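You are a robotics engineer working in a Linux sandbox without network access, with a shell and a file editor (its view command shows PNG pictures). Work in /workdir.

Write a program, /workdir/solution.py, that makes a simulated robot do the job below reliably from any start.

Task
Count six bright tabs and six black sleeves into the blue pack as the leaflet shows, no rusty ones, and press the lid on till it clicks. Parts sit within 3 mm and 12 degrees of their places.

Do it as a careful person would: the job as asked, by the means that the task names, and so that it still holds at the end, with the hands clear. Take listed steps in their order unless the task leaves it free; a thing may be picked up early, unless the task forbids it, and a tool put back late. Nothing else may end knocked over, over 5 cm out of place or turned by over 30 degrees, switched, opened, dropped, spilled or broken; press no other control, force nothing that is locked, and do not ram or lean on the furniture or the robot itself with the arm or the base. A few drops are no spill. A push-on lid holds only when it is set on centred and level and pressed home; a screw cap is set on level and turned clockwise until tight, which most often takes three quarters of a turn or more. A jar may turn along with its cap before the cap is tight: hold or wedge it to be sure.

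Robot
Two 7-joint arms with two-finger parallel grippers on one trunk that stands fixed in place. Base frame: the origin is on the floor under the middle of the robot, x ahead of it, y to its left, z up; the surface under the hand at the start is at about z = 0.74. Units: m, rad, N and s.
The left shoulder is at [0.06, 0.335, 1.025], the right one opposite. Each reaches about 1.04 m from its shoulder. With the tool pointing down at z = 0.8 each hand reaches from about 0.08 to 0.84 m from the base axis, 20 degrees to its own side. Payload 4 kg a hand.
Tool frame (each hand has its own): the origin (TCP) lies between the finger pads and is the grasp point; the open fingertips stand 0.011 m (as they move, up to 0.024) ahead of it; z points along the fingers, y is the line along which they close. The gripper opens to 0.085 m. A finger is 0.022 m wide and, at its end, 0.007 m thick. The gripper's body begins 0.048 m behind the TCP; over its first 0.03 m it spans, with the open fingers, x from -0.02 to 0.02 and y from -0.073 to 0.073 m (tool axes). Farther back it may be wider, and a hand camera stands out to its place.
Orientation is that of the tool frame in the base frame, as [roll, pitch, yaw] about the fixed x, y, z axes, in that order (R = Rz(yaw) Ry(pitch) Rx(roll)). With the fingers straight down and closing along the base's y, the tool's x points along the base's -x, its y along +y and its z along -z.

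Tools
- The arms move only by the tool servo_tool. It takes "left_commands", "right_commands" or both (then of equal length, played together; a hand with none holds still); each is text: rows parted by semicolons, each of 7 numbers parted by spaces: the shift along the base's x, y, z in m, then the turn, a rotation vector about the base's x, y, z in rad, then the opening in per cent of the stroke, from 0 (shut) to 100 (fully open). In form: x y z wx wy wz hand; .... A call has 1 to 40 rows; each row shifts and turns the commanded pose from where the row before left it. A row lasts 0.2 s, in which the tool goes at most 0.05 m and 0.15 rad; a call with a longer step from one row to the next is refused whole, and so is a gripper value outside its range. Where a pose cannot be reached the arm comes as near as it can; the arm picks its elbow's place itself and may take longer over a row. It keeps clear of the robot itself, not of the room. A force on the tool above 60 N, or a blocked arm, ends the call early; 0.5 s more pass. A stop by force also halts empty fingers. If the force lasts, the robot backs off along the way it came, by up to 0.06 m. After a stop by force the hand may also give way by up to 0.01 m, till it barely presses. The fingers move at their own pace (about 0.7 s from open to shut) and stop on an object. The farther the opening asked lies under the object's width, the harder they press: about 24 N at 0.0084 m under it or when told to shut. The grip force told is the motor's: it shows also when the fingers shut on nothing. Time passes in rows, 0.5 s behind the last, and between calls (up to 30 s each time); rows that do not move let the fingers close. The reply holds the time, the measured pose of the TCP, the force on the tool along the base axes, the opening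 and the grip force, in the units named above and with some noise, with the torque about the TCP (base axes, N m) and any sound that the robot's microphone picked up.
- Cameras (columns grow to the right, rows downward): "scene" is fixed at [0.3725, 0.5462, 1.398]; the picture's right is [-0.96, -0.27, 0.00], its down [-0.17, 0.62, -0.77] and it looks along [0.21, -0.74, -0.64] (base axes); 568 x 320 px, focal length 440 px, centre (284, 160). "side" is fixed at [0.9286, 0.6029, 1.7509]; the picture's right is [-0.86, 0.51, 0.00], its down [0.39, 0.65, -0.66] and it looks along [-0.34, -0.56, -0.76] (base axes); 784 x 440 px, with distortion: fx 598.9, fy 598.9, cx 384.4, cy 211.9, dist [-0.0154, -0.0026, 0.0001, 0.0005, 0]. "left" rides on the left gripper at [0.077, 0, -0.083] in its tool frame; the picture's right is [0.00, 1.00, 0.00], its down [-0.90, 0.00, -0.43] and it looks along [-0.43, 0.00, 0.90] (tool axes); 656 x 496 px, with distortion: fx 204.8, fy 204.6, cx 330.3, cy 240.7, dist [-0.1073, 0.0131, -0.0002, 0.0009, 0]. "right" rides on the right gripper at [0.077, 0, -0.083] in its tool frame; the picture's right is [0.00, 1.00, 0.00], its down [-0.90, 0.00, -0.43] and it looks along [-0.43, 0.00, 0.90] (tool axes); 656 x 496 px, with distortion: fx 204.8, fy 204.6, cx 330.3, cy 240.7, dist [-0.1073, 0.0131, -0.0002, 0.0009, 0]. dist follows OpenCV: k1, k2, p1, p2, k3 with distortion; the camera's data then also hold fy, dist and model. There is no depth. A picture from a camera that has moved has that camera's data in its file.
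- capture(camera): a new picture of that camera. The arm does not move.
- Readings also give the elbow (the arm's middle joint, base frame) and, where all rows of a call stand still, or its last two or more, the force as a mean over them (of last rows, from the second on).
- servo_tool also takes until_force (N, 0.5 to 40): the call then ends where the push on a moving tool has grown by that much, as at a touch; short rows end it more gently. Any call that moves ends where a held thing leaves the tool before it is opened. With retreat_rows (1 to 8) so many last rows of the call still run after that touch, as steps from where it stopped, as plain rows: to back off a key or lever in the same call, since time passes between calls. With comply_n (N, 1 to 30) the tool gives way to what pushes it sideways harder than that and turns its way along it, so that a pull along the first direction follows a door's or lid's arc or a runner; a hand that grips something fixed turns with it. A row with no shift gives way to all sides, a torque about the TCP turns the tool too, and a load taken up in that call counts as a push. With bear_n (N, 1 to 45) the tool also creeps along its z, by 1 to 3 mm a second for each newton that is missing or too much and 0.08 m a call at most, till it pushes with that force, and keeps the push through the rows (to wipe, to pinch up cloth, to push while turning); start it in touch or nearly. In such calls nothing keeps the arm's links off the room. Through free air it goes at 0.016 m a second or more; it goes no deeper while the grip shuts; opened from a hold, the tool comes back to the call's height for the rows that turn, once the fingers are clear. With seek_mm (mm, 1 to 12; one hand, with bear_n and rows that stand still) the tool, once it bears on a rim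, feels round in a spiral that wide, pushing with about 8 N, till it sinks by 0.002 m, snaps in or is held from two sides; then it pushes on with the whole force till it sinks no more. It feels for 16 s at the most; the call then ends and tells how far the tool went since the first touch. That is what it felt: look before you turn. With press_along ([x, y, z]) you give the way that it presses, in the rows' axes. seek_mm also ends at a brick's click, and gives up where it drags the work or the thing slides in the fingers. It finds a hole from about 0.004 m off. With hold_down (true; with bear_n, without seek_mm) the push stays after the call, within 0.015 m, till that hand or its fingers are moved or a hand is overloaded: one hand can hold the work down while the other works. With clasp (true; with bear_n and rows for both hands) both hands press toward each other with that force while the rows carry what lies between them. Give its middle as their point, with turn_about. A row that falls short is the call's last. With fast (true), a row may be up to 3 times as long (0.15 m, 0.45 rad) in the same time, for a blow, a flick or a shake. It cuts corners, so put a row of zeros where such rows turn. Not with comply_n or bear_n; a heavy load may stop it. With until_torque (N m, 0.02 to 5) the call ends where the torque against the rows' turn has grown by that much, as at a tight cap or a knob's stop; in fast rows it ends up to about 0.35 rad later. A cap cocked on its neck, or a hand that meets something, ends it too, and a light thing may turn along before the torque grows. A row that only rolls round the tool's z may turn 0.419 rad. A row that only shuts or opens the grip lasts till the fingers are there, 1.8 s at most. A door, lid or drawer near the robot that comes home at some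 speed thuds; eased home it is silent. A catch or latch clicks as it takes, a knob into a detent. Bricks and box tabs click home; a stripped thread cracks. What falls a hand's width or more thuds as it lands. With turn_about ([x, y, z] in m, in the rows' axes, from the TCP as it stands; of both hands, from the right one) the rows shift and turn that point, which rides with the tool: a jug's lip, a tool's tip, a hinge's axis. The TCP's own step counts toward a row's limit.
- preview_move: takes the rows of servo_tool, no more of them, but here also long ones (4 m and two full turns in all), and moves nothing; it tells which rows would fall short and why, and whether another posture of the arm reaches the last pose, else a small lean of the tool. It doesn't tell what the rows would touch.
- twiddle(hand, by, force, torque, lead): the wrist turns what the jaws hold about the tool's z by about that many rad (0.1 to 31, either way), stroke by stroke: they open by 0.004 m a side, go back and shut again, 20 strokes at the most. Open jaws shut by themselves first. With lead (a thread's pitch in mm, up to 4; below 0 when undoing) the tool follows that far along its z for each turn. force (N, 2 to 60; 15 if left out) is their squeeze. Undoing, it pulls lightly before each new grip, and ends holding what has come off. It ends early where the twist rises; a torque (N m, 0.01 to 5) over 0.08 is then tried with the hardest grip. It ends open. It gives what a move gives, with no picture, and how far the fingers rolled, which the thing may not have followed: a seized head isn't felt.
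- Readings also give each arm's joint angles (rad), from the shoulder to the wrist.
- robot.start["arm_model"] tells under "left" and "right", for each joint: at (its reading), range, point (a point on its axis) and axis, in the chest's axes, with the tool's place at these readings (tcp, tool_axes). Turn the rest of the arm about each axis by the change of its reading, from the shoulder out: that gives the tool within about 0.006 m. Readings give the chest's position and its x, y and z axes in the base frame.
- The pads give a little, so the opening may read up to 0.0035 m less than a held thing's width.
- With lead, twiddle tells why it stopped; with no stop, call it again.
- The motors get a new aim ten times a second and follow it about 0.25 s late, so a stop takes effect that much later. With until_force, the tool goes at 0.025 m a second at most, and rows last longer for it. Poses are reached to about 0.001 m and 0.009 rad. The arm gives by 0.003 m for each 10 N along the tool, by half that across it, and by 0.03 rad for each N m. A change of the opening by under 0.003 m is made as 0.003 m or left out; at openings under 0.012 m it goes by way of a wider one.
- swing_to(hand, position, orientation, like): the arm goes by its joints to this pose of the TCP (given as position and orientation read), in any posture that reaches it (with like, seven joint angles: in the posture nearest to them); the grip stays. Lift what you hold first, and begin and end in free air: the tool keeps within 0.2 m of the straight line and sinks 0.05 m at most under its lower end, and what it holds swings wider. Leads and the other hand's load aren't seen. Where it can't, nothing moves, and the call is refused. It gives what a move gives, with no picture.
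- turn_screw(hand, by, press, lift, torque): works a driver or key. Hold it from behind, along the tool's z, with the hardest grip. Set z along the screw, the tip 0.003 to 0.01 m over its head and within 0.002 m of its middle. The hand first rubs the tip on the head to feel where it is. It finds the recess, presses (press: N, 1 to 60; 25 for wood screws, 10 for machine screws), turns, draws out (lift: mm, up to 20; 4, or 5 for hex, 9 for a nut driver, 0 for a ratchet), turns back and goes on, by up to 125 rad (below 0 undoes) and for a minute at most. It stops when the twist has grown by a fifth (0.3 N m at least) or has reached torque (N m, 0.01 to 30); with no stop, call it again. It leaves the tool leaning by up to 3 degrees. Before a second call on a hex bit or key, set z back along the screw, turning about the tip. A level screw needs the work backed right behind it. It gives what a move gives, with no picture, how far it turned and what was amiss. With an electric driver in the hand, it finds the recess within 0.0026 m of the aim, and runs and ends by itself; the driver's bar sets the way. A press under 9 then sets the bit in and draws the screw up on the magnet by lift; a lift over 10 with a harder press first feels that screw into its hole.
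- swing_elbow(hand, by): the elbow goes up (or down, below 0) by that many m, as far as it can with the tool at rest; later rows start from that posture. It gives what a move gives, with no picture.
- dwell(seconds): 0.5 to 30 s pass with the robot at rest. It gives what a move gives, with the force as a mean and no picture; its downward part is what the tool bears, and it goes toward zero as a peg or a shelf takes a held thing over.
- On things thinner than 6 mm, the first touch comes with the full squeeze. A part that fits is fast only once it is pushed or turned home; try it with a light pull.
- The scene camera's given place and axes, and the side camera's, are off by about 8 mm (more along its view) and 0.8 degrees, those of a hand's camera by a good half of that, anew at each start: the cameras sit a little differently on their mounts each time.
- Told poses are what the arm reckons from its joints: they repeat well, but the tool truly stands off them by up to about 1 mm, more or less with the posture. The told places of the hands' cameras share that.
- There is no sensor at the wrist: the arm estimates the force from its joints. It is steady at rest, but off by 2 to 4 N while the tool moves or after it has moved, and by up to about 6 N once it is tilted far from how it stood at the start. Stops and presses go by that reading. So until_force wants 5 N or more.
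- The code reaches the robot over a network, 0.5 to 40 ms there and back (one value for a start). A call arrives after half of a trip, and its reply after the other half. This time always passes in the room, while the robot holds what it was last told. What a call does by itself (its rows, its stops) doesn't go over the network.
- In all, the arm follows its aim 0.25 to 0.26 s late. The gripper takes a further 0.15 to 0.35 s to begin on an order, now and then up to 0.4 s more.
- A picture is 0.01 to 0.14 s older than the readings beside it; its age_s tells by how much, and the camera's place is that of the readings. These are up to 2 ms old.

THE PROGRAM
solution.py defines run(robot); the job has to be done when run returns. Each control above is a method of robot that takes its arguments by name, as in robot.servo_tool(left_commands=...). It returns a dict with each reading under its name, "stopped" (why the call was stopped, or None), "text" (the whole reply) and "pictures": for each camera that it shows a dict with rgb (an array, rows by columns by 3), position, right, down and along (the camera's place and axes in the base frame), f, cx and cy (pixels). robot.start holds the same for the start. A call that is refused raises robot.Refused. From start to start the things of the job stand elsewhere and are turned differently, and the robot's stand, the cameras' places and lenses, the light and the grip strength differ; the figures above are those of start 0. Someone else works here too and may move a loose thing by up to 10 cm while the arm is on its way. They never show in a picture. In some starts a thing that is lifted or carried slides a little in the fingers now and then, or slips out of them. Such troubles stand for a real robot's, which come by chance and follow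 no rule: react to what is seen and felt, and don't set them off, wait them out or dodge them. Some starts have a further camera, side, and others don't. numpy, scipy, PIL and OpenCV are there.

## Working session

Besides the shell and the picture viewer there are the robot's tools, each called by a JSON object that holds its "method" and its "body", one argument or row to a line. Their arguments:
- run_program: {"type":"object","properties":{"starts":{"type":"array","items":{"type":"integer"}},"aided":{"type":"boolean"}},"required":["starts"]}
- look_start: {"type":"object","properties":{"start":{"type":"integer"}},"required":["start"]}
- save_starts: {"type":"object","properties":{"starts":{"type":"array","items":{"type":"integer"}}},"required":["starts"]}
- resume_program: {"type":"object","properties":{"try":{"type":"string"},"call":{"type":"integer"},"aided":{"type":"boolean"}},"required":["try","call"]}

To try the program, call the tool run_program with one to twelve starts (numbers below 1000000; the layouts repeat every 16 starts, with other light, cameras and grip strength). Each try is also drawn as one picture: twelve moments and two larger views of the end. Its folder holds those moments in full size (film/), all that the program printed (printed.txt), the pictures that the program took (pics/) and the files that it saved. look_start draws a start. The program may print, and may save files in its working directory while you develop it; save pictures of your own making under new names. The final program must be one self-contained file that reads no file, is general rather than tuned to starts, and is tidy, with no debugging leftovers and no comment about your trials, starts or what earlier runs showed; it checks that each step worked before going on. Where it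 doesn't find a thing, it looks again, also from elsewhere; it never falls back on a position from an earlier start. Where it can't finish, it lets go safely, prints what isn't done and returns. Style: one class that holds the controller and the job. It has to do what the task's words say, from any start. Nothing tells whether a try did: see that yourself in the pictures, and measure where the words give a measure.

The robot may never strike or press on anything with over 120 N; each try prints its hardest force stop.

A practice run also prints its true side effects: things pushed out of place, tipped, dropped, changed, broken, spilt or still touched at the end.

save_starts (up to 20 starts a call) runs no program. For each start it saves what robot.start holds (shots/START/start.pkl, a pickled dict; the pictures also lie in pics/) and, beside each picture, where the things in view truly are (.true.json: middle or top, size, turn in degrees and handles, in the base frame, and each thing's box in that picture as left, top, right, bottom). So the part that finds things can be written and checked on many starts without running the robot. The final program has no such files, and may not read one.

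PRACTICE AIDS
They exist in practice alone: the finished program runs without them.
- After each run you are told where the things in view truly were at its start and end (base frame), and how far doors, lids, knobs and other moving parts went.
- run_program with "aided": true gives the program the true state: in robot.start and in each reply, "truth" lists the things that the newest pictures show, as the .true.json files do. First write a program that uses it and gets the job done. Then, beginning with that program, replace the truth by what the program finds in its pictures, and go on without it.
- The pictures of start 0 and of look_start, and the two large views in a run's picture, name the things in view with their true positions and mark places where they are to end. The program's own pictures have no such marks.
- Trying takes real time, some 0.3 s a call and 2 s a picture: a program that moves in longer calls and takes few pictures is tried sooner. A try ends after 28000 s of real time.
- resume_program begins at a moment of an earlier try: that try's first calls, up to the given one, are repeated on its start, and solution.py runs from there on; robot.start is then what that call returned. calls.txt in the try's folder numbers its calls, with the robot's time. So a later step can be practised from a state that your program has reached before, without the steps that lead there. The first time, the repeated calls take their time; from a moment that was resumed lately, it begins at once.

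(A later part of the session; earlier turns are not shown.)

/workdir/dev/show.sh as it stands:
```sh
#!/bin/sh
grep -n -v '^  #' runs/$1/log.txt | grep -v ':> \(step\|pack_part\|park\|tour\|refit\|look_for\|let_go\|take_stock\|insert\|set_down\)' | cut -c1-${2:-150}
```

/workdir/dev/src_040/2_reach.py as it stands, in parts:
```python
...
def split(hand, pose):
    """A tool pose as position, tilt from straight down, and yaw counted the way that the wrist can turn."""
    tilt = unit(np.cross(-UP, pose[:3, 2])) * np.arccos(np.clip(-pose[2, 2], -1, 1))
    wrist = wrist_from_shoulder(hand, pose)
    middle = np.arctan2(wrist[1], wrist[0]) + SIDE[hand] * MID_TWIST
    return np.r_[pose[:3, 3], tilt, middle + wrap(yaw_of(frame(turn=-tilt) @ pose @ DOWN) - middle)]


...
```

{"method": "run_program", "body": {
  "starts": [121,122,123,124,125,126,127,128,129,130,131,132]
}}

```text
start 121: the program ran to its end; ended at 546 s after 328 calls; force stops 0; side effects: none; picture: runs/051_start121/film.png
truly, at the start (base frame, m): bright steel tab middle [0.674, 0.107, 0.764], turned -94.0 degrees; black plastic sleeve middle [0.641, -0.23, 0.759], turned 29.0 degrees; bright steel tab middle [0.667, 0.0, 0.764], turned -94.0 degrees; black plastic sleeve middle [0.52, -0.177, 0.75], turned -2.0 degrees; bright steel tab middle [0.72, 0.05, 0.764], turned -94.0 degrees; black plastic sleeve middle [0.748, 0.049, 0.759], turned -13.0 degrees; black plastic sleeve middle [0.742, -0.261, 0.759], turned 34.0 degrees; bright steel tab middle [0.646, -0.298, 0.764], turned -94.0 degrees; bright steel tab middle [0.644, -0.334, 0.764], turned -94.0 degrees; black plastic sleeve middle [0.603, -0.085, 0.759], turned -84.0 degrees; black plastic sleeve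 middle [0.572, -0.122, 0.744], turned 76.0 degrees; bright steel tab middle [0.692, -0.355, 0.764], turned -94.0 degrees; clear pack lid middle [0.756, -0.107, 0.765], turned -82.0 degrees; rusty reject tab middle [0.669, 0.036, 0.764], turned -94.0 degrees; rusty reject tab middle [0.697, -0.283, 0.764], turned -94.0 degrees; blue pack middle [0.663, -0.131, 0.755], turned -94.0 degrees
truly, at the end (base frame, m): bright steel tab middle [0.68, -0.098, 0.765], turned -94.0 degrees; black plastic sleeve middle [0.649, -0.142, 0.762], turned 85.0 degrees; bright steel tab middle [0.678, -0.121, 0.765], turned -94.0 degrees; black plastic sleeve middle [0.648, -0.166, 0.762], turned 86.0 degrees; bright steel tab middle [0.681, -0.073, 0.765], turned -94.0 degrees; black plastic sleeve middle [0.652, -0.096, 0.762], turned 86.0 degrees; black plastic sleeve middle [0.646, -0.189, 0.762], turned 86.0 degrees; bright steel tab middle [0.676, -0.145, 0.765], turned -94.0 degrees; bright steel tab middle [0.675, -0.168, 0.765], turned -94.0 degrees; black plastic sleeve middle [0.651, -0.118, 0.762], turned -94.0 degrees; black plastic sleeve middle [0.654, -0.072, 0.762], turned 86.0 degrees; bright steel tab middle [0.674, -0.191, 0.765], turned -94.0 degrees; clear pack lid middle [0.663, -0.131, 0.768], turned -94.0 degrees; rusty reject tab middle [0.697, -0.283, 0.764], turned -94.0 degrees; blue pack middle [0.663, -0.131, 0.755], turned -94.0 degrees; counting work board middle [0.693, -0.133, 0.75], turned -94.0 degrees
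Done: six tabs and six sleeves are packed, and the lid clicked.

start 122: the program ran to its end; ended at 536 s after 332 calls; force stops 0; side effects: none; picture: runs/051_start122/film.png
truly, at the start (base frame, m): bright steel tab middle [0.68, 0.135, 0.764], turned -94.0 degrees; black plastic sleeve middle [0.761, 0.104, 0.759], turned 126.0 degrees; bright steel tab middle [0.673, 0.028, 0.764], turned -94.0 degrees; black plastic sleeve middle [0.575, -0.004, 0.75], turned 178.0 degrees; bright steel tab middle [0.727, 0.078, 0.764], turned -94.0 degrees; black plastic sleeve middle [0.775, 0.022, 0.759], turned 129.0 degrees; black plastic sleeve middle [0.588, -0.336, 0.759], turned -50.0 degrees; bright steel tab middle [0.654, -0.27, 0.764], turned -94.0 degrees; bright steel tab middle [0.652, -0.306, 0.764], turned -94.0 degrees; black plastic sleeve middle [0.654, -0.205, 0.759], turned 48.0 degrees; black plastic sleeve middle [0.682, -0.426, 0.75], turned -119.0 degrees; bright steel tab middle [0.7, -0.327, 0.764], turned -94.0 degrees; clear pack lid middle [0.786, -0.209, 0.765], turned 86.0 degrees; rusty reject tab middle [0.705, -0.255, 0.764], turned -94.0 degrees; rusty reject tab middle [0.676, 0.064, 0.764], turned -94.0 degrees; blue pack middle [0.67, -0.103, 0.755], turned -94.0 degrees
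truly, at the end (base frame, m): bright steel tab middle [0.685, -0.069, 0.765], turned -93.0 degrees; black plastic sleeve middle [0.659, -0.067, 0.762], turned 86.0 degrees; bright steel tab middle [0.683, -0.093, 0.765], turned -93.0 degrees; black plastic sleeve middle [0.657, -0.092, 0.762], turned -93.0 degrees; bright steel tab middle [0.686, -0.046, 0.765], turned -93.0 degrees; black plastic sleeve middle [0.66, -0.045, 0.762], turned -94.0 degrees; black plastic sleeve middle [0.654, -0.162, 0.762], turned 87.0 degrees; bright steel tab middle [0.681, -0.14, 0.765], turned -93.0 degrees; bright steel tab middle [0.683, -0.117, 0.765], turned -94.0 degrees; black plastic sleeve middle [0.657, -0.115, 0.762], turned 88.0 degrees; black plastic sleeve middle [0.655, -0.139, 0.762], turned -95.0 degrees; bright steel tab middle [0.68, -0.163, 0.765], turned -93.0 degrees; clear pack lid middle [0.67, -0.104, 0.768], turned 87.0 degrees; rusty reject tab middle [0.705, -0.255, 0.764], turned -94.0 degrees; blue pack middle [0.67, -0.104, 0.755], turned -93.0 degrees; rusty reject tab middle [0.676, 0.064, 0.764], turned -94.0 degrees
Done: six tabs and six sleeves are packed, and the lid clicked.

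start 123: the program ran to its end; ended at 797 s after 531 calls; force stops 0; side effects: none; picture: runs/051_start123/film.png
truly, at the start (base frame, m): bright steel tab middle [0.654, 0.254, 0.764], turned -85.0 degrees; black plastic sleeve middle [0.593, 0.233, 0.759], turned 65.0 degrees; black plastic sleeve middle [0.576, 0.156, 0.745], turned 98.0 degrees; bright steel tab middle [0.709, 0.205, 0.764], turned -85.0 degrees; black plastic sleeve middle [0.611, 0.326, 0.75], turned -107.0 degrees; black plastic sleeve middle [0.595, -0.111, 0.75], turned 66.0 degrees; bright steel tab middle [0.689, -0.15, 0.764], turned -85.0 degrees; bright steel tab middle [0.692, -0.186, 0.764], turned -85.0 degrees; black plastic sleeve middle [0.658, -0.094, 0.759], turned 73.0 degrees; black plastic sleeve middle [0.851, -0.152, 0.75], turned 115.0 degrees; clear pack lid middle [0.701, -0.316, 0.756], turned -153.0 degrees; rusty reject tab middle [0.66, 0.182, 0.764], turned -85.0 degrees; blue pack middle [0.68, 0.016, 0.755], turned -85.0 degrees; counting work board middle [0.71, 0.019, 0.75], turned -85.0 degrees
truly, at the end (base frame, m): bright steel tab middle [0.693, 0.028, 0.765], turned -85.0 degrees; black plastic sleeve middle [0.667, 0.026, 0.762], turned 94.0 degrees; bright steel tab middle [0.692, 0.052, 0.765], turned -86.0 degrees; black plastic sleeve middle [0.663, 0.073, 0.762], turned -85.0 degrees; bright steel tab middle [0.691, 0.075, 0.765], turned -85.0 degrees; black plastic sleeve middle [0.665, 0.05, 0.762], turned -86.0 degrees; black plastic sleeve middle [0.669, 0.003, 0.762], turned 93.0 degrees; bright steel tab middle [0.698, -0.019, 0.765], turned -85.0 degrees; bright steel tab middle [0.694, 0.005, 0.765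], turned -85.0 degrees; black plastic sleeve middle [0.67, -0.021, 0.762], turned 93.0 degrees; black plastic sleeve middle [0.673, -0.044, 0.762], turned 94.0 degrees; bright steel tab middle [0.698, -0.042, 0.765], turned -85.0 degrees; clear pack lid middle [0.681, 0.016, 0.768], turned 95.0 degrees; rusty reject tab middle [0.66, 0.182, 0.764], turned -85.0 degrees; rusty reject tab middle [0.737, -0.128, 0.764], turned -85.0 degrees
Setback: a part doesn't go into its place.
Done: six tabs and six sleeves are packed, and the lid clicked.

start 124: the program ran to its end; ended at 1327 s after 884 calls; force stops 0; side effects: none; picture: runs/051_start124/film.png
truly, at the start (base frame, m): bright steel tab middle [0.676, 0.25, 0.764], turned -89.0 degrees; black plastic sleeve middle [0.627, 0.21, 0.759], turned 17.0 degrees; bright steel tab middle [0.678, 0.142, 0.764], turned -89.0 degrees; black plastic sleeve middle [0.625, 0.185, 0.759], turned -101.0 degrees; bright steel tab middle [0.727, 0.197, 0.764], turned -89.0 degrees; black plastic sleeve middle [0.836, 0.085, 0.744], turned 90.0 degrees; black plastic sleeve middle [0.769, -0.269, 0.744], turned 10.0 degrees; bright steel tab middle [0.685, -0.156, 0.764], turned -89.0 degrees; bright steel tab middle [0.686, -0.192, 0.764], turned -89.0 degrees; black plastic sleeve middle [0.596, -0.178, 0.75], turned -2.0 degrees; black plastic sleeve middle [0.692, -0.286, 0.75], turned -116.0 degrees; bright steel tab middle [0.736, -0.209, 0.764], turned -89.0 degrees; clear pack lid middle [0.781, 0.208, 0.765], turned 88.0 degrees; rusty reject tab middle [0.677, 0.178, 0.764], turned -89.0 degrees; blue pack middle [0.686, 0.011, 0.755], turned -89.0 degrees; counting work board middle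 [0.716, 0.012, 0.75], turned -89.0 degrees
truly, at the end (base frame, m): bright steel tab middle [0.7, 0.022, 0.765], turned -89.0 degrees; black plastic sleeve middle [0.672, 0.044, 0.762], turned -90.0 degrees; bright steel tab middle [0.698, 0.045, 0.765], turned -89.0 degrees; black plastic sleeve middle [0.672, 0.022, 0.762], turned -89.0 degrees; bright steel tab middle [0.699, 0.069, 0.765], turned -89.0 degrees; black plastic sleeve middle [0.671, 0.068, 0.762], turned -88.0 degrees; black plastic sleeve middle [0.674, -0.049, 0.762], turned 92.0 degrees; bright steel tab middle [0.699, -0.024, 0.765], turned 91.0 degrees; bright steel tab middle [0.699, -0.002, 0.765], turned -89.0 degrees; black plastic sleeve middle [0.673, -0.003, 0.762], turned 91.0 degrees; black plastic sleeve middle [0.673, -0.025, 0.762], turned -90.0 degrees; bright steel tab middle [0.702, -0.049, 0.765], turned -89.0 degrees; clear pack lid middle [0.686, 0.01, 0.768], turned 91.0 degrees; rusty reject tab middle [0.677, 0.178, 0.764], turned -89.0 degrees; rusty reject tab middle [0.735, -0.137, 0.764], turned -89.0 degrees
Setback: a part slipped from the fingers.
Setback: a part slipped from the fingers.
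Setback: a part slipped from the fingers.
Setback: the fingers found nothing.
Setback: the fingers found nothing.
Done: six tabs and six sleeves are packed, and the lid clicked.

start 125: the program ran to its end; ended at 706 s after 477 calls; force stops 0; side effects: none; picture: runs/051_start125/film.png
truly, at the start (base frame, m): bright steel tab middle [0.605, 0.232, 0.764], turned -84.0 degrees; black plastic sleeve middle [0.754, 0.088, 0.759], turned 129.0 degrees; bright steel tab middle [0.617, 0.125, 0.764], turned -84.0 degrees; black plastic sleeve middle [0.518, 0.024, 0.75], turned -90.0 degrees; bright steel tab middle [0.661, 0.184, 0.764], turned -84.0 degrees; black plastic sleeve middle [0.591, 0.09, 0.759], turned -39.0 degrees; black plastic sleeve middle [0.781, -0.238, 0.759], turned -12.0 degrees; bright steel tab middle [0.655, -0.207, 0.764], turned -84.0 degrees; black plastic sleeve middle [0.616, -0.206, 0.759], turned 94.0 degrees; black plastic sleeve middle [0.563, -0.173, 0.75], turned -64.0 degrees; clear pack lid middle [0.773, -0.097, 0.765], turned -105.0 degrees; rusty reject tab middle [0.699, -0.148, 0.764], turned -84.0 degrees; rusty reject tab middle [0.613, 0.161, 0.764], turned -84.0 degrees; blue pack middle [0.637, -0.005, 0.755], turned -84.0 degrees; counting work board middle [0.667, -0.001, 0.75], turned -84.0 degrees
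truly, at the end (base frame, m): bright steel tab middle [0.65, 0.009, 0.765], turned -84.0 degrees; black plastic sleeve middle [0.62, 0.03, 0.762], turned 96.0 degrees; bright steel tab middle [0.646, 0.032, 0.765], turned -84.0 degrees; black plastic sleeve middle [0.623, 0.006, 0.762], turned -84.0 degrees; bright steel tab middle [0.644, 0.057, 0.765], turned -84.0 degrees; black plastic sleeve middle [0.617, 0.054, 0.762], turned -84.0 degrees; black plastic sleeve middle [0.63, -0.064, 0.762], turned 95.0 degrees; bright steel tab middle [0.653, -0.037, 0.765], turned -84.0 degrees; bright steel tab middle [0.651, -0.015, 0.765], turned -84.0 degrees; black plastic sleeve middle [0.625, -0.017, 0.762], turned 98.0 degrees; black plastic sleeve middle [0.628, -0.041, 0.762], turned -82.0 degrees; bright steel tab middle [0.657, -0.061, 0.765], turned -84.0 degrees; clear pack lid middle [0.637, -0.004, 0.768], turned -84.0 degrees; rusty reject tab middle [0.613, 0.161, 0.764], turned -84.0 degrees; rusty reject tab middle [0.699, -0.148, 0.764], turned -84.0 degrees; blue pack middle [0.637, -0.004, 0.755], turned -84.0 degrees
Setback: a part slipped from the fingers.
Setback: a part slipped from the fingers.
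Done: six tabs and six sleeves are packed, and the lid clicked.

start 126: the program ran to its end; ended at 507 s after 316 calls; force stops 0; side effects: none; picture: runs/051_start126/film.png
truly, at the start (base frame, m): bright steel tab middle [0.585, 0.179, 0.764], turned -93.0 degrees; black plastic sleeve middle [0.52, 0.233, 0.75], turned -85.0 degrees; bright steel tab middle [0.58, 0.071, 0.764], turned -93.0 degrees; black plastic sleeve middle [0.523, 0.2, 0.759], turned 135.0 degrees; bright steel tab middle [0.632, 0.122, 0.764], turned -93.0 degrees; black plastic sleeve middle [0.546, -0.158, 0.759], turned 28.0 degrees; black plastic sleeve middle [0.567, -0.359, 0.75], turned -67.0 degrees; bright steel tab middle [0.566, -0.227, 0.764], turned -93.0 degrees; bright steel tab middle [0.564, -0.263, 0.764], turned -93.0 degrees; black plastic sleeve middle [0.707, -0.06, 0.759], turned 169.0 degrees; black plastic sleeve middle [0.68, 0.042, 0.759], turned 39.0 degrees; bright steel tab middle [0.613, -0.283, 0.764], turned -93.0 degrees; clear pack lid middle [0.511, 0.022, 0.765], turned 88.0 degrees; rusty reject tab middle [0.616, -0.211, 0.764], turned -93.0 degrees; blue pack middle [0.578, -0.06, 0.755], turned -93.0 degrees; rusty reject tab middle [0.581, 0.107, 0.764], turned -93.0 degrees
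truly, at the end (base frame, m): bright steel tab middle [0.593, -0.048, 0.765], turned -93.0 degrees; black plastic sleeve middle [0.567, -0.024, 0.762], turned -93.0 degrees; bright steel tab middle [0.594, -0.025, 0.765], turned -93.0 degrees; black plastic sleeve middle [0.569, -0.001, 0.762], turned 87.0 degrees; bright steel tab middle [0.596, -0.002, 0.765], turned -93.0 degrees; black plastic sleeve middle [0.565, -0.071, 0.762], turned 86.0 degrees; black plastic sleeve middle [0.564, -0.095, 0.762], turned -92.0 degrees; bright steel tab middle [0.591, -0.072, 0.765], turned -93.0 degrees; bright steel tab middle [0.591, -0.095, 0.765], turned -93.0 degrees; black plastic sleeve middle [0.566, -0.047, 0.762], turned -92.0 degrees; black plastic sleeve middle [0.563, -0.118, 0.762], turned 87.0 degrees; bright steel tab middle [0.59, -0.12, 0.765], turned -93.0 degrees; clear pack lid middle [0.578, -0.06, 0.768], turned 87.0 degrees; rusty reject tab middle [0.616, -0.211, 0.764], turned -93.0 degrees; rusty reject tab middle [0.581, 0.107, 0.764], turned -93.0 degrees; blue pack middle [0.578, -0.06, 0.755], turned -93.0 degrees
Done: six tabs and six sleeves are packed, and the lid clicked.

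start 127: the program ran to its end; ended at 548 s after 350 calls; force stops 0; side effects: none; picture: runs/051_start127/film.png
truly, at the start (base frame, m): bright steel tab middle [0.582, 0.148, 0.764], turned -90.0 degrees; black plastic sleeve middle [0.656, 0.191, 0.75], turned 158.0 degrees; bright steel tab middle [0.581, 0.04, 0.764], turned -90.0 degrees; black plastic sleeve middle [0.541, 0.003, 0.759], turned -5.0 degrees; bright steel tab middle [0.632, 0.094, 0.764], turned -90.0 degrees; black plastic sleeve middle [0.676, -0.081, 0.759], turned 92.0 degrees; black plastic sleeve middle [0.581, -0.373, 0.744], turned -155.0 degrees; bright steel tab middle [0.579, -0.258, 0.764], turned -90.0 degrees; bright steel tab middle [0.578, -0.294, 0.764], turned -90.0 degrees; black plastic sleeve middle [0.481, -0.135, 0.75], turned 153.0 degrees; black plastic sleeve middle [0.74, 0.012, 0.75], turned -20.0 degrees; bright steel tab middle [0.628, -0.312, 0.764], turned -90.0 degrees; clear pack lid middle [0.705, -0.21, 0.765], turned -113.0 degrees; rusty reject tab middle [0.582, 0.076, 0.764], turned -90.0 degrees; blue pack middle [0.585, -0.091, 0.755], turned -90.0 degrees; counting work board middle [0.615, -0.091, 0.75], turned -90.0 degrees
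truly, at the end (base frame, m): bright steel tab middle [0.599, -0.057, 0.765], turned -90.0 degrees; black plastic sleeve middle [0.571, -0.08, 0.762], turned 91.0 degrees; bright steel tab middle [0.598, -0.08, 0.765], turned -90.0 degrees; black plastic sleeve middle [0.571, -0.056, 0.762], turned -89.0 degrees; bright steel tab middle [0.599, -0.033, 0.765], turned -90.0 degrees; black plastic sleeve middle [0.571, -0.033, 0.762], turned 89.0 degrees; black plastic sleeve middle [0.571, -0.151, 0.762], turned -90.0 degrees; bright steel tab middle [0.598, -0.103, 0.765], turned -90.0 degrees; bright steel tab middle [0.598, -0.127, 0.765], turned -90.0 degrees; black plastic sleeve middle [0.571, -0.103, 0.762], turned -91.0 degrees; black plastic sleeve middle [0.571, -0.127, 0.762], turned 89.0 degrees; bright steel tab middle [0.597, -0.151, 0.765], turned -90.0 degrees; clear pack lid middle [0.584, -0.092, 0.768], turned -90.0 degrees; rusty reject tab middle [0.629, -0.24, 0.764], turned -90.0 degrees; rusty reject tab middle [0.582, 0.076, 0.764], turned -90.0 degrees; blue pack middle [0.584, -0.092, 0.755], turned -90.0 degrees
Done: six tabs and six sleeves are packed, and the lid clicked.

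start 128: the program ran to its end; ended at 499 s after 311 calls; force stops 0; side effects: none; picture: runs/051_start128/film.png
truly, at the start (base frame, m): bright steel tab middle [0.616, 0.158, 0.764], turned -93.0 degrees; black plastic sleeve middle [0.746, 0.126, 0.759], turned 126.0 degrees; bright steel tab middle [0.61, 0.051, 0.764], turned -93.0 degrees; black plastic sleeve middle [0.511, -0.006, 0.75], turned -22.0 degrees; bright steel tab middle [0.663, 0.102, 0.764], turned -93.0 degrees; black plastic sleeve middle [0.579, 0.149, 0.759], turned -87.0 degrees; black plastic sleeve middle [0.761, -0.034, 0.75], turned -63.0 degrees; bright steel tab middle [0.592, -0.247, 0.764], turned -93.0 degrees; bright steel tab middle [0.59, -0.283, 0.764], turned -93.0 degrees; black plastic sleeve middle [0.56, -0.292, 0.759], turned -106.0 degrees; black plastic sleeve middle [0.524, -0.158, 0.759], turned -37.0 degrees; bright steel tab middle [0.639, -0.304, 0.764], turned -93.0 degrees; clear pack lid middle [0.715, -0.155, 0.765], turned -112.0 degrees; rusty reject tab middle [0.612, 0.086, 0.764], turned -93.0 degrees; rusty reject tab middle [0.643, -0.232, 0.764], turned -93.0 degrees; blue pack middle [0.607, -0.081, 0.755], turned -93.0 degrees
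truly, at the end (base frame, m): bright steel tab middle [0.624, -0.046, 0.765], turned -93.0 degrees; black plastic sleeve middle [0.599, -0.022, 0.762], turned 86.0 degrees; bright steel tab middle [0.622, -0.069, 0.765], turned -94.0 degrees; black plastic sleeve middle [0.598, -0.045, 0.762], turned -94.0 degrees; bright steel tab middle [0.626, -0.023, 0.765], turned -94.0 degrees; black plastic sleeve middle [0.596, -0.068, 0.762], turned -94.0 degrees; black plastic sleeve middle [0.591, -0.139, 0.762], turned 87.0 degrees; bright steel tab middle [0.621, -0.093, 0.765], turned -94.0 degrees; bright steel tab middle [0.618, -0.14, 0.765], turned -93.0 degrees; black plastic sleeve middle [0.594, -0.092, 0.762], turned -95.0 degrees; black plastic sleeve middle [0.593, -0.115, 0.762], turned 86.0 degrees; bright steel tab middle [0.62, -0.116, 0.765], turned -94.0 degrees; clear pack lid middle [0.608, -0.081, 0.768], turned -93.0 degrees; rusty reject tab middle [0.643, -0.232, 0.764], turned -93.0 degrees; rusty reject tab middle [0.612, 0.086, 0.764], turned -93.0 degrees; blue pack middle [0.608, -0.081, 0.755], turned -94.0 degrees
Done: six tabs and six sleeves are packed, and the lid clicked.

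start 129: the program ran to its end; ended at 514 s after 328 calls; force stops 0; side effects: none; picture: runs/051_start129/film.png
truly, at the start (base frame, m): bright steel tab middle [0.587, 0.211, 0.764], turned -86.0 degrees; black plastic sleeve middle [0.694, 0.15, 0.759], turned 138.0 degrees; bright steel tab middle [0.594, 0.103, 0.764], turned -86.0 degrees; black plastic sleeve middle [0.519, 0.13, 0.759], turned 156.0 degrees; bright steel tab middle [0.641, 0.16, 0.764], turned -86.0 degrees; black plastic sleeve middle [0.509, -0.04, 0.75], turned 109.0 degrees; black plastic sleeve middle [0.757, -0.089, 0.75], turned 66.0 degrees; bright steel tab middle [0.613, -0.194, 0.764], turned -86.0 degrees; bright steel tab middle [0.616, -0.23, 0.764], turned -86.0 degrees; black plastic sleeve middle [0.743, -0.212, 0.759], turned -94.0 degrees; black plastic sleeve middle [0.541, -0.137, 0.759], turned 25.0 degrees; bright steel tab middle [0.667, -0.245, 0.764], turned -86.0 degrees; clear pack lid middle [0.713, 0.008, 0.765], turned -84.0 degrees; rusty reject tab middle [0.592, 0.139, 0.764], turned -86.0 degrees; rusty reject tab middle [0.662, -0.173, 0.764], turned -86.0 degrees; blue pack middle [0.608, -0.027, 0.755], turned -86.0 degrees
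truly, at the end (base frame, m): bright steel tab middle [0.623, -0.015, 0.765], turned -86.0 degrees; black plastic sleeve middle [0.594, 0.007, 0.762], turned 94.0 degrees; bright steel tab middle [0.621, 0.009, 0.765], turned -86.0 degrees; black plastic sleeve middle [0.595, -0.016, 0.762], turned 93.0 degrees; bright steel tab middle [0.618, 0.032, 0.765], turned -86.0 degrees; black plastic sleeve middle [0.596, -0.04, 0.762], turned 94.0 degrees; black plastic sleeve middle [0.592, 0.03, 0.762], turned 93.0 degrees; bright steel tab middle [0.624, -0.039, 0.765], turned -86.0 degrees; bright steel tab middle [0.625, -0.062, 0.765], turned -86.0 degrees; black plastic sleeve middle [0.599, -0.086, 0.762], turned -88.0 degrees; black plastic sleeve middle [0.598, -0.063, 0.762], turned 93.0 degrees; bright steel tab middle [0.625, -0.086, 0.765], turned -86.0 degrees; clear pack lid middle [0.609, -0.028, 0.768], turned -86.0 degrees; rusty reject tab middle [0.592, 0.139, 0.764], turned -86.0 degrees; rusty reject tab middle [0.662, -0.173, 0.764], turned -86.0 degrees; blue pack middle [0.609, -0.028, 0.755], turned -86.0 degrees
Done: six tabs and six sleeves are packed, and the lid clicked.

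start 130: the program ran to its end; ended at 677 s after 429 calls; force stops 0; side effects: none; picture: runs/051_start130/film.png
truly, at the start (base frame, m): black plastic sleeve middle [0.501, -0.038, 0.759], turned 55.0 degrees; bright steel tab middle [0.572, 0.086, 0.764], turned -91.0 degrees; black plastic sleeve middle [0.501, 0.131, 0.759], turned 77.0 degrees; bright steel tab middle [0.623, 0.139, 0.764], turned -91.0 degrees; black plastic sleeve middle [0.52, 0.099, 0.759], turned -126.0 degrees; black plastic sleeve middle [0.595, 0.059, 0.759], turned -71.0 degrees; bright steel tab middle [0.566, -0.212, 0.764], turned -91.0 degrees; bright steel tab middle [0.565, -0.248, 0.764], turned -91.0 degrees; black plastic sleeve middle [0.519, -0.258, 0.759], turned 94.0 degrees; black plastic sleeve middle [0.747, -0.114, 0.75], turned 22.0 degrees; bright steel tab middle [0.615, -0.267, 0.764], turned -91.0 degrees; clear pack lid middle [0.673, -0.006, 0.765], turned 71.0 degrees; rusty reject tab middle [0.573, 0.122, 0.764], turned -91.0 degrees; blue pack middle [0.575, -0.045, 0.755], turned -91.0 degrees; counting work board middle [0.604, -0.046, 0.75], turned -91.0 degrees; rusty reject tab middle [0.616, -0.195, 0.764], turned -91.0 degrees
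truly, at the end (base frame, m): bright steel tab middle [0.59, -0.034, 0.765], turned -91.0 degrees; black plastic sleeve middle [0.564, -0.011, 0.762], turned 89.0 degrees; bright steel tab middle [0.591, 0.013, 0.765], turned -91.0 degrees; black plastic sleeve middle [0.564, 0.013, 0.762], turned 88.0 degrees; bright steel tab middle [0.59, -0.011, 0.765], turned -91.0 degrees; black plastic sleeve middle [0.562, -0.058, 0.762], turned -91.0 degrees; black plastic sleeve middle [0.563, -0.035, 0.762], turned -91.0 degrees; bright steel tab middle [0.59, -0.058, 0.765], turned -91.0 degrees; bright steel tab middle [0.589, -0.082, 0.765], turned -91.0 degrees; black plastic sleeve middle [0.562, -0.081, 0.762], turned 88.0 degrees; black plastic sleeve middle [0.561, -0.104, 0.762], turned 89.0 degrees; bright steel tab middle [0.588, -0.105, 0.765], turned 87.0 degrees; clear pack lid middle [0.576, -0.046, 0.768], turned 89.0 degrees; rusty reject tab middle [0.573, 0.122, 0.764], turned -91.0 degrees; rusty reject tab middle [0.616, -0.195, 0.764], turned -91.0 degrees; blue pack middle [0.576, -0.046, 0.755], turned -91.0 degrees
Setback: a part slipped from the fingers.
Done: six tabs and six sleeves are packed, and the lid clicked.

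start 131: the program ran to its end; ended at 505 s after 317 calls; force stops 0; side effects: none; picture: runs/051_start131/film.png
truly, at the start (base frame, m): bright steel tab middle [0.587, 0.246, 0.764], turned -88.0 degrees; black plastic sleeve middle [0.717, 0.15, 0.759], turned 0.0 degrees; bright steel tab middle [0.59, 0.138, 0.764], turned -88.0 degrees; black plastic sleeve middle [0.541, 0.19, 0.759], turned 26.0 degrees; bright steel tab middle [0.638, 0.193, 0.764], turned -88.0 degrees; black plastic sleeve middle [0.693, 0.137, 0.759], turned -17.0 degrees; black plastic sleeve middle [0.666, 0.183, 0.759], turned -100.0 degrees; bright steel tab middle [0.599, -0.196, 0.764], turned -88.0 degrees; black plastic sleeve middle [0.693, -0.245, 0.759], turned 47.0 degrees; black plastic sleeve middle [0.541, -0.211, 0.759], turned -29.0 degrees; bright steel tab middle [0.649, -0.213, 0.764], turned -88.0 degrees; clear pack lid middle [0.739, -0.085, 0.765], turned 84.0 degrees; blue pack middle [0.598, 0.007, 0.755], turned -88.0 degrees; counting work board middle [0.628, 0.008, 0.75], turned -88.0 degrees; rusty reject tab middle [0.589, 0.174, 0.764], turned -88.0 degrees; counted pack leaflet middle [0.891, -0.024, 0.873], turned -88.0 degrees
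truly, at the end (base frame, m): bright steel tab middle [0.613, 0.02, 0.765], turned -89.0 degrees; black plastic sleeve middle [0.584, 0.067, 0.762], turned -90.0 degrees; bright steel tab middle [0.612, 0.044, 0.765], turned -89.0 degrees; black plastic sleeve middle [0.584, 0.042, 0.762], turned -90.0 degrees; bright steel tab middle [0.611, 0.067, 0.765], turned -89.0 degrees; black plastic sleeve middle [0.586, -0.005, 0.762], turned -91.0 degrees; black plastic sleeve middle [0.585, 0.02, 0.762], turned -89.0 degrees; bright steel tab middle [0.613, -0.026, 0.765], turned -88.0 degrees; bright steel tab middle [0.613, -0.003, 0.765], turned -89.0 degrees; black plastic sleeve middle [0.587, -0.028, 0.762], turned 91.0 degrees; black plastic sleeve middle [0.587, -0.051, 0.762], turned 93.0 degrees; bright steel tab middle [0.615, -0.051, 0.765], turned -89.0 degrees; clear pack lid middle [0.598, 0.008, 0.768], turned 91.0 degrees; rusty reject tab middle [0.589, 0.174, 0.764], turned -88.0 degrees; rusty reject tab middle [0.647, -0.141, 0.764], turned -88.0 degrees; blue pack middle [0.598, 0.008, 0.755], turned -89.0 degrees
Done: six tabs and six sleeves are packed, and the lid clicked.

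start 132: the program ran to its end; ended at 542 s after 332 calls; force stops 0; side effects: none; picture: runs/051_start132/film.png
truly, at the start (base frame, m): black plastic sleeve middle [0.781, 0.182, 0.75], turned -172.0 degrees; black plastic sleeve middle [0.835, 0.04, 0.744], turned 83.0 degrees; black plastic sleeve middle [0.606, -0.131, 0.759], turned -149.0 degrees; black plastic sleeve middle [0.617, -0.217, 0.759], turned -86.0 degrees; bright steel tab middle [0.639, -0.283, 0.764], turned -97.0 degrees; bright steel tab middle [0.635, -0.318, 0.764], turned -97.0 degrees; black plastic sleeve middle [0.623, -0.06, 0.759], turned -27.0 degrees; black plastic sleeve middle [0.708, -0.021, 0.759], turned -9.0 degrees; bright steel tab middle [0.683, -0.342, 0.764], turned -97.0 degrees; clear pack lid middle [0.767, -0.228, 0.765], turned -108.0 degrees; rusty reject tab middle [0.691, -0.27, 0.764], turned -97.0 degrees; rusty reject tab middle [0.678, 0.049, 0.764], turned -97.0 degrees; blue pack middle [0.663, -0.117, 0.755], turned -97.0 degrees; counting work board middle [0.693, -0.121, 0.75], turned -97.0 degrees
truly, at the end (base frame, m): bright steel tab middle [0.682, -0.083, 0.765], turned -96.0 degrees; black plastic sleeve middle [0.658, -0.057, 0.762], turned 87.0 degrees; bright steel tab middle [0.68, -0.107, 0.765], turned -97.0 degrees; black plastic sleeve middle [0.645, -0.174, 0.762], turned -96.0 degrees; bright steel tab middle [0.686, -0.06, 0.765], turned -96.0 degrees; black plastic sleeve middle [0.648, -0.15, 0.762], turned -98.0 degrees; black plastic sleeve middle [0.65, -0.127, 0.762], turned -96.0 degrees; bright steel tab middle [0.678, -0.129, 0.765], turned -96.0 degrees; bright steel tab middle [0.675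, -0.153, 0.765], turned -96.0 degrees; black plastic sleeve middle [0.653, -0.103, 0.762], turned 84.0 degrees; black plastic sleeve middle [0.655, -0.08, 0.762], turned 86.0 degrees; bright steel tab middle [0.672, -0.176, 0.765], turned -96.0 degrees; clear pack lid middle [0.665, -0.116, 0.768], turned -97.0 degrees; rusty reject tab middle [0.691, -0.27, 0.764], turned -97.0 degrees; blue pack middle [0.665, -0.116, 0.755], turned -96.0 degrees; counting work board middle [0.693, -0.121, 0.75], turned -97.0 degrees
Done: six tabs and six sleeves are packed, and the lid clicked.
```

```bash
cd /workdir && grep -l "doesn't go into" runs/0[3-5]*/printed.txt; python3 - <<'E'
for r in ('042_start107','051_start123'):
    L=[l.split() for l in open(f'/workdir/runs/{r}/calls.txt') if l[0].isdigit()]
    run=0; npic=0
    for l in L:
        if l[3]=='capture':
            if run>20: print(r,'long run ends at',l[0],run,'pic',npic)
            run=0; npic+=1
        else: run+=1
    print(len(L),npic)
E
ls runs/051_start123/pics | head -5; ls runs/051_start123/pics | wc -l; sh dev/show.sh 041_start91 200 | grep -v '= left' | sed -n '14,70p' | cut -c1-140
```

```text
runs/030_start3/printed.txt
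runs/040_start86/printed.txt
runs/042_start107/printed.txt
runs/051_start123/printed.txt
042_start107 long run ends at 517 95 pic 100
599 119
051_start123 long run ends at 126 21 pic 27
051_start123 long run ends at 455 92 pic 67
531 86
000_left.json
000_left.png
000_right.json
000_right.png
000_scene.json
180
218:> look_down_on (-223.1,-97.9,759.2,y145 s1.00) left
222:= refit (-223.3,-98.1,759.2,y151 s1.00) (-223.9,-97.5,759,y150,t0)
226:= refit (-223.6,-97.5,759.2,y148 s1.00) (-223.9,-97.5,759,y150,t0)
227:> pick left cost2.3 lean0/0 (-223.6,-97.5,759.2,y151 s1.00)
247:= packed (-13.5,-43.3,762,y180,t0)
249:> look_down_on (-313.9,-71.9,750.5,y137 s1.00) left
254:= refit (-314.2,-72.0,750.5,y159 s1.00) (-315.0,-71.6,750,y-22,t0)
258:= refit (-314.3,-71.4,750.5,y156 s1.00) (-315.0,-71.6,750,y-22,t0)
259:> pick left cost2.2 lean0/0 (-314.3,-71.4,750.5,y159 s1.00)
287:= packed (-35.5,-42.4,762,y-1,t0)
289:> look_down_on (120.0,-124.8,750.5,y142 s0.99) right
297:= refit (119.6,-124.8,750.5,y155 s1.00) (119.0,-124.9,750,y151,t0)
301:= refit (119.7,-125.2,750.5,y156 s1.00) (119.0,-124.9,750,y151,t0)
302:> pick right cost2.4 lean0/0 (119.7,-125.2,750.5,y155 s0.99)
321:= packed (11.6,-43.5,762,y176,t0)
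323:> look_down_on (108.1,-60.9,759.2,y164 s0.99) right
328:= refit (107.7,-60.9,759.2,y163 s1.00) (107.5,-60.7,759,y158,t0)
332:= refit (107.6,-61.2,759.2,y162 s1.00) (107.5,-60.7,759,y158,t0)
333:> pick right cost2.5 lean0/0 (107.6,-61.2,759.2,y163 s0.99)
354:= packed (34.6,-44.4,762,y180,t0)
360:= refit (182.0,125.9,750.5,y11 s1.00) (181.8,126.6,750,y200,t0)
361:> pick right cost4.4 lean17/17 (182.0,125.9,750.5,y9 s0.99)
378:> look_down_on (50.0,-240.0,750.5,y-60 s0.99) right
382:= refit (50.9,-241.2,750.5,y133 s1.00) (50.9,-240.5,750,y132,t0)
386:= refit (50.6,-241.1,750.5,y139 s1.00) (50.9,-240.5,750,y132,t0)
387:> pick right cost2.3 lean0/0 (50.6,-241.1,750.5,y133 s0.99)
409:= packed (58.7,-44.5,762,y179,t0)
417:= refit (-148.7,-121.2,744.0,y-106 L1.00 s0.85) (-148.6,-121.0,745,y183,t90)
418:> pick left cost1.6 lean0/0 (-148.7,-121.2,744.0,y-106 L1.00 s0.97)
436:= refit (0.0,-194.7,744.0,y150 L1.00 s1.00) (-0.4,-195.0,745,y244,t90)
437:> pick left cost6.1 lean54/36 (0.0,-194.7,744.0,y150 L1.00 s0.97)
454:> look_down_on (-100.0,-240.0,750.5,y-120 s0.97) left
458:= refit (-98.9,-241.7,750.5,y150 s1.00) (-98.8,-241.7,750,y-30,t0)
462:= refit (-98.5,-241.1,750.5,y146 s1.00) (-98.8,-241.7,750,y-30,t0)
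463:> pick left cost2.2 lean0/0 (-98.5,-241.1,750.5,y150 s0.97)
484:= packed (-59.7,-44.4,762,y-1,t0)
486:> feels_lid_top right cost3.7 lean11/11 (332.4,-37.2,755.9,y112 s0.49)
500:> pick_lid right cost3.7 lean11/11 (332.4,-37.2,755.9,y112 s0.49)
506:!! step the lid isn't where it was
557:= stock RR 111111111111 lid (366.7,-76.3,755.8,y116 s0.44) fallen None
559:> pick_lid right cost5.7 lean23/22 (366.7,-76.3,755.8,y116 s0.44)
566:> pick right cost5.7 lean22/22 (364.5,-82.0,756.0,y113 s0.44)
573:= lid (364.5,-82.0,756.0,y113 s0.44) (361.9,-78.6,756,y-67,t0)
584:> feels_lid_top left cost1.0 lean0/0 (50.0,-220.0,756.0,y180 s0.44)
596:> pick_lid left cost1.0 lean0/0 (50.0,-220.0,756.0,y180 s0.44)
601:> pick left cost1.0 lean0/0 (47.9,-219.5,756.9,y-180 s0.44)
608:= lid (47.9,-219.5,756.9,y-180 s0.44) (47.6,-220.2,756,y0,t0)
617:> press_lid left
```

View /workdir/runs/051_start123/film.png

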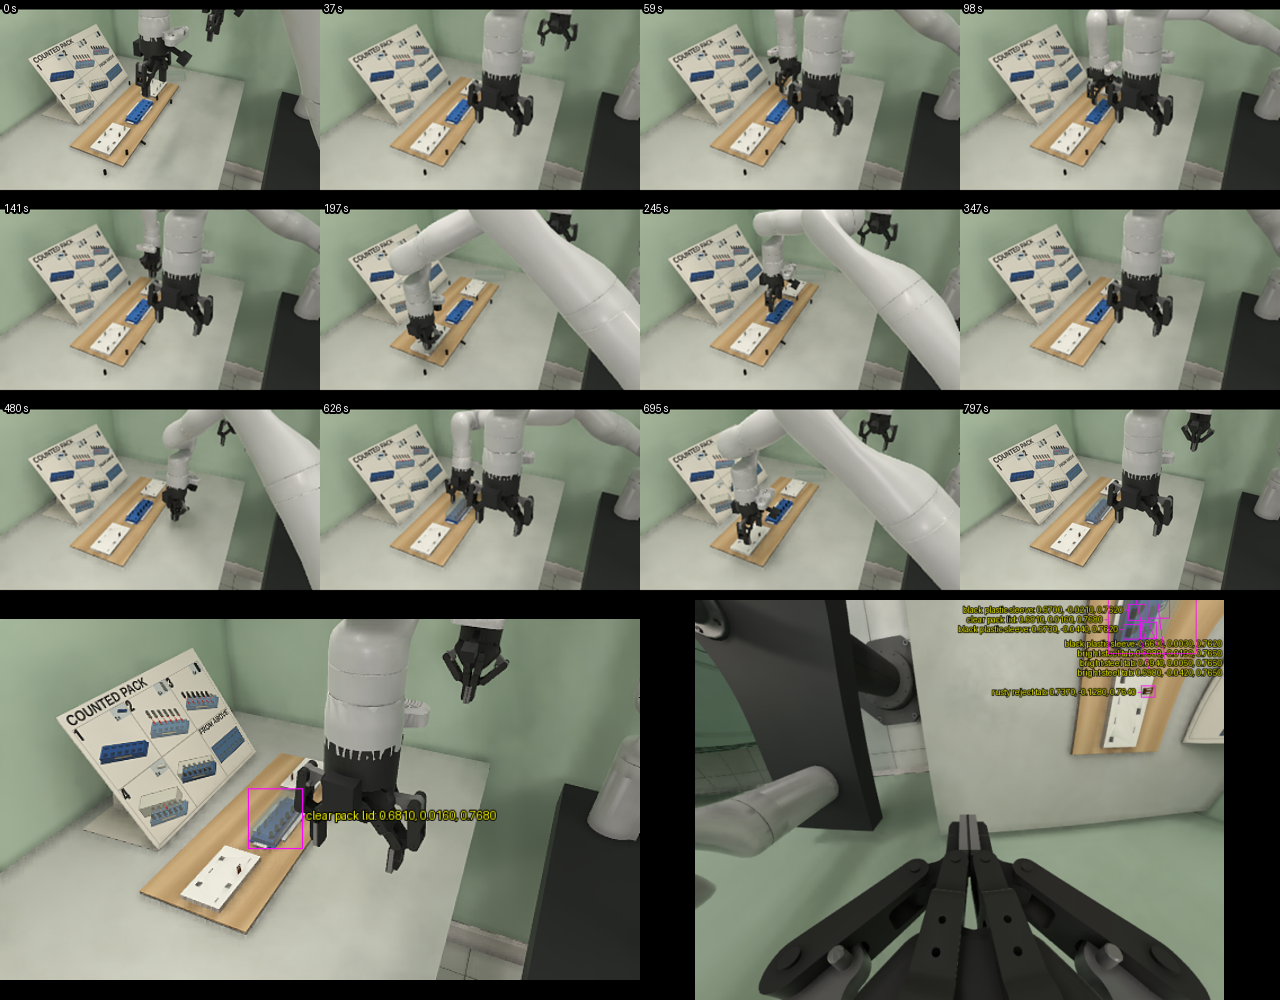

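```bash
cd /workdir && sed -n '345,380p' runs/051_start123/calls.txt | tr '\n' ';'; cat > solution.py <<'E'
def run(robot):
    s = robot.start
    print({k: v for k, v in s.items() if k.startswith('right')})
    for t in robot.capture(camera='right')['truth']:
        if 'lid' in t['name'] or 'blue' in t['name']: print(t)
E
```

```text
345 541.3 s servo_tool;346 541.3 s capture;347 544.5 s servo_tool;348 546.2 s servo_tool;349 547.6 s servo_tool;350 549.4 s servo_tool;351 550.5 s servo_tool;352 553.4 s servo_tool;353 555.3 s servo_tool;354 556.9 s servo_tool;355 558.8 s servo_tool;356 560.9 s servo_tool;357 560.9 s capture;358 563.6 s servo_tool;359 565.7 s servo_tool;360 565.7 s capture;361 566.9 s servo_tool;362 566.9 s capture;363 568.6 s servo_tool;364 569.5 s servo_tool;365 571.6 s servo_tool;366 573.7 s servo_tool;367 575.2 s servo_tool;368 576.7 s servo_tool;369 578.6 s servo_tool;370 581.3 s servo_tool;371 582.4 s servo_tool;372 584.8 s servo_tool;373 585.9 s servo_tool;374 586.8 s servo_tool;375 587.7 s servo_tool;376 588.6 s servo_tool;377 589.5 s servo_tool;378 591.0 s servo_tool;379 592.1 s servo_tool;380 593.0 s servo_tool;
```

{"method": "resume_program", "body": {
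  "try": "051_start123",
  "call": 373,
  "aided": true
}}

```text
start 123: the program ran to its end; ended at 586 s after 1 calls; force stops 0; side effects: cp lid is still touched; picture: runs/052_start123/film.png
truly, at the start (base frame, m): bright steel tab middle [0.654, 0.254, 0.764], turned -85.0 degrees; black plastic sleeve middle [0.593, 0.233, 0.759], turned 65.0 degrees; black plastic sleeve middle [0.576, 0.156, 0.745], turned 98.0 degrees; bright steel tab middle [0.709, 0.205, 0.764], turned -85.0 degrees; black plastic sleeve middle [0.611, 0.326, 0.75], turned -107.0 degrees; black plastic sleeve middle [0.595, -0.111, 0.75], turned 66.0 degrees; bright steel tab middle [0.689, -0.15, 0.764], turned -85.0 degrees; bright steel tab middle [0.692, -0.186, 0.764], turned -85.0 degrees; black plastic sleeve middle [0.658, -0.094, 0.759], turned 73.0 degrees; black plastic sleeve middle [0.851, -0.152, 0.75], turned 115.0 degrees; clear pack lid middle [0.701, -0.316, 0.756], turned -153.0 degrees; rusty reject tab middle [0.66, 0.182, 0.764], turned -85.0 degrees; blue pack middle [0.68, 0.016, 0.755], turned -85.0 degrees; counting work board middle [0.71, 0.019, 0.75], turned -85.0 degrees
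truly, at the end (base frame, m): bright steel tab middle [0.694, 0.028, 0.765], turned -86.0 degrees; black plastic sleeve middle [0.667, 0.027, 0.762], turned 93.0 degrees; bright steel tab middle [0.692, 0.051, 0.765], turned -86.0 degrees; black plastic sleeve middle [0.663, 0.073, 0.762], turned -86.0 degrees; black plastic sleeve middle [0.665, 0.05, 0.762], turned -86.0 degrees; black plastic sleeve middle [0.668, 0.003, 0.762], turned 92.0 degrees; bright steel tab middle [0.697, -0.018, 0.765], turned -86.0 degrees; bright steel tab middle [0.696, 0.005, 0.765], turned -86.0 degrees; black plastic sleeve middle [0.67, -0.021, 0.762], turned 93.0 degrees; black plastic sleeve middle [0.672, -0.044, 0.762], turned 94.0 degrees; bright steel tab middle [0.699, -0.042, 0.765], turned -85.0 degrees; clear pack lid middle [0.681, 0.014, 0.781], turned 94.0 degrees; blue pack middle [0.68, 0.015, 0.755], turned -86.0 degrees; counting work board middle [0.71, 0.019, 0.75], turned -85.0 degrees; counted pack leaflet middle [0.972, 0.006, 0.873], turned -82.0 degrees
{'right_position': [0.6816, 0.0119, 0.806], 'right_orientation': [3.14, 0.197, -1.496], 'right_force': [-0.8, -0.9, 0.2], 'right_moment': [0.25, 0.0, -0.13], 'right_finger_gap': 0.057, 'right_grasp_force': 30.8, 'right_joint angles': [0.585, 1.18, 0.571, 0.712, -0.74, 1.326, -1.663], 'right_elbow': [0.389, -0.12, 1.182], "right joints allow a turn about the tool's z of": [1.396, -5.061]}
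{'name': 'clear pack lid', 'centre': [0.681, 0.014, 0.781], 'size': [0.155, 0.057, 0.032], 'yaw': 94.0, 'tilt': 0, 'foot_top_z': [0.764, 0.798]}
{'name': 'blue pack', 'centre': [0.68, 0.015, 0.755], 'size': [0.155, 0.057, 0.013], 'yaw': -86.0, 'tilt': 0, 'foot_top_z': [0.749, 0.762]}
```

```bash
cd /workdir && awk '/^def lid_/,/^def XXXX/' src/1_vision.py | head -120; grep -n "^def " src/1_vision.py | tr '\n' ' '; ls runs/051_start123/pics | tail -62 | grep png | tr '\n' ' '
```

```text
43:def frame(position=(0, 0, 0), turn=(0, 0, 0)): 51:def flat(x, y, z=0.0, yaw=0.0): 55:def raised(pose, height): 59:def placed(pose, position): 63:def facing(pose, direction): 68:def distance(pose, other): 72:def inverse(pose): 76:def apply(pose, points): 80:def turn_of(pose): 84:def yaw_of(pose): 88:def wrap(angle, period=2 * np.pi): 92:def unit(vectors): 96:def within(points, centre, half, margin=0.0): 101:def grid(u_range, v_range, step, z=0.0): 106:def floor_height(points): 111:def project(view, points): 124:def sample(image, pixels, interpolation=cv2.INTER_LINEAR): 130:def in_sight(view, pixels): 134:def edge(start, end, count, dark_side): 141:def rectangle(centre, z, half, counts, bright=1): 159:def tip_depth(gap): 164:def finger_edges(gap): 174:def silhouette(view, vertices, count): 190:def edge_pixels(view, edges): 198:def find_edges(view, image, edges, reach): 214:def fit(views, model, guess, spread, reaches=(4, 2, 1.5), outline=0, channel="grey", sharp=25.0): 254:def make_view(picture): 268:def hide_fingers(view, mount, gap): 280:def spot_board(view): 298:def calibrate(views, mount, gap): 339:def tilted(p): 348:def oval_tube(radius, squash): 356:def fit_standing(views, board, middle): 364:def fit_lying(views, guess, play=1e-5): 376:def upright(thing): 380:def fit_sleeve(views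, board, place): 400:def find_sleeves(views, board): 429:def without_outlines(view, board): 442:def match_lid(views, pose): 459:def fit_lid(views, pose, board): 471:def guess_lid(views, board): 505:def find_lid(views, guess, board): 513:def contrasts(views, pose, heights): 530:def find_tabs(views, board): 541:def shows_tab(views, seat): 547:def shows_sleeve(views, seat): 553:def without_things(view, things, margin=0.0015): 563:def change(picture, reference): 573:def novelty(view, old, board, gone): 583:def find_fallen_tabs(views, first, board, things, seats): 627:def fine_detail(image, softness): 633:def tab_stencils(yaw, step): 642:def find_flat_tab(views, board, guess, play): 665:def sight(view, pose, edges): 672:def registered(views, board): 329_right.png 336_right.png 343_right.png 347_left.png 360_left.png 373_left.png 375_left.png 382_left.png 392_left.png 403_right.png 407_right.png 409_right.png 505_left.png 507_left.png 509_left.png 511_left.png 514_left.png 516_left.png 518_left.png 524_right.png 527_right.png 530_right.png 533_right.png 535_right.png 537_right.png 539_right.png 543_right.png 545_right.png 558_right.png 561_right.png 563_right.png 
```

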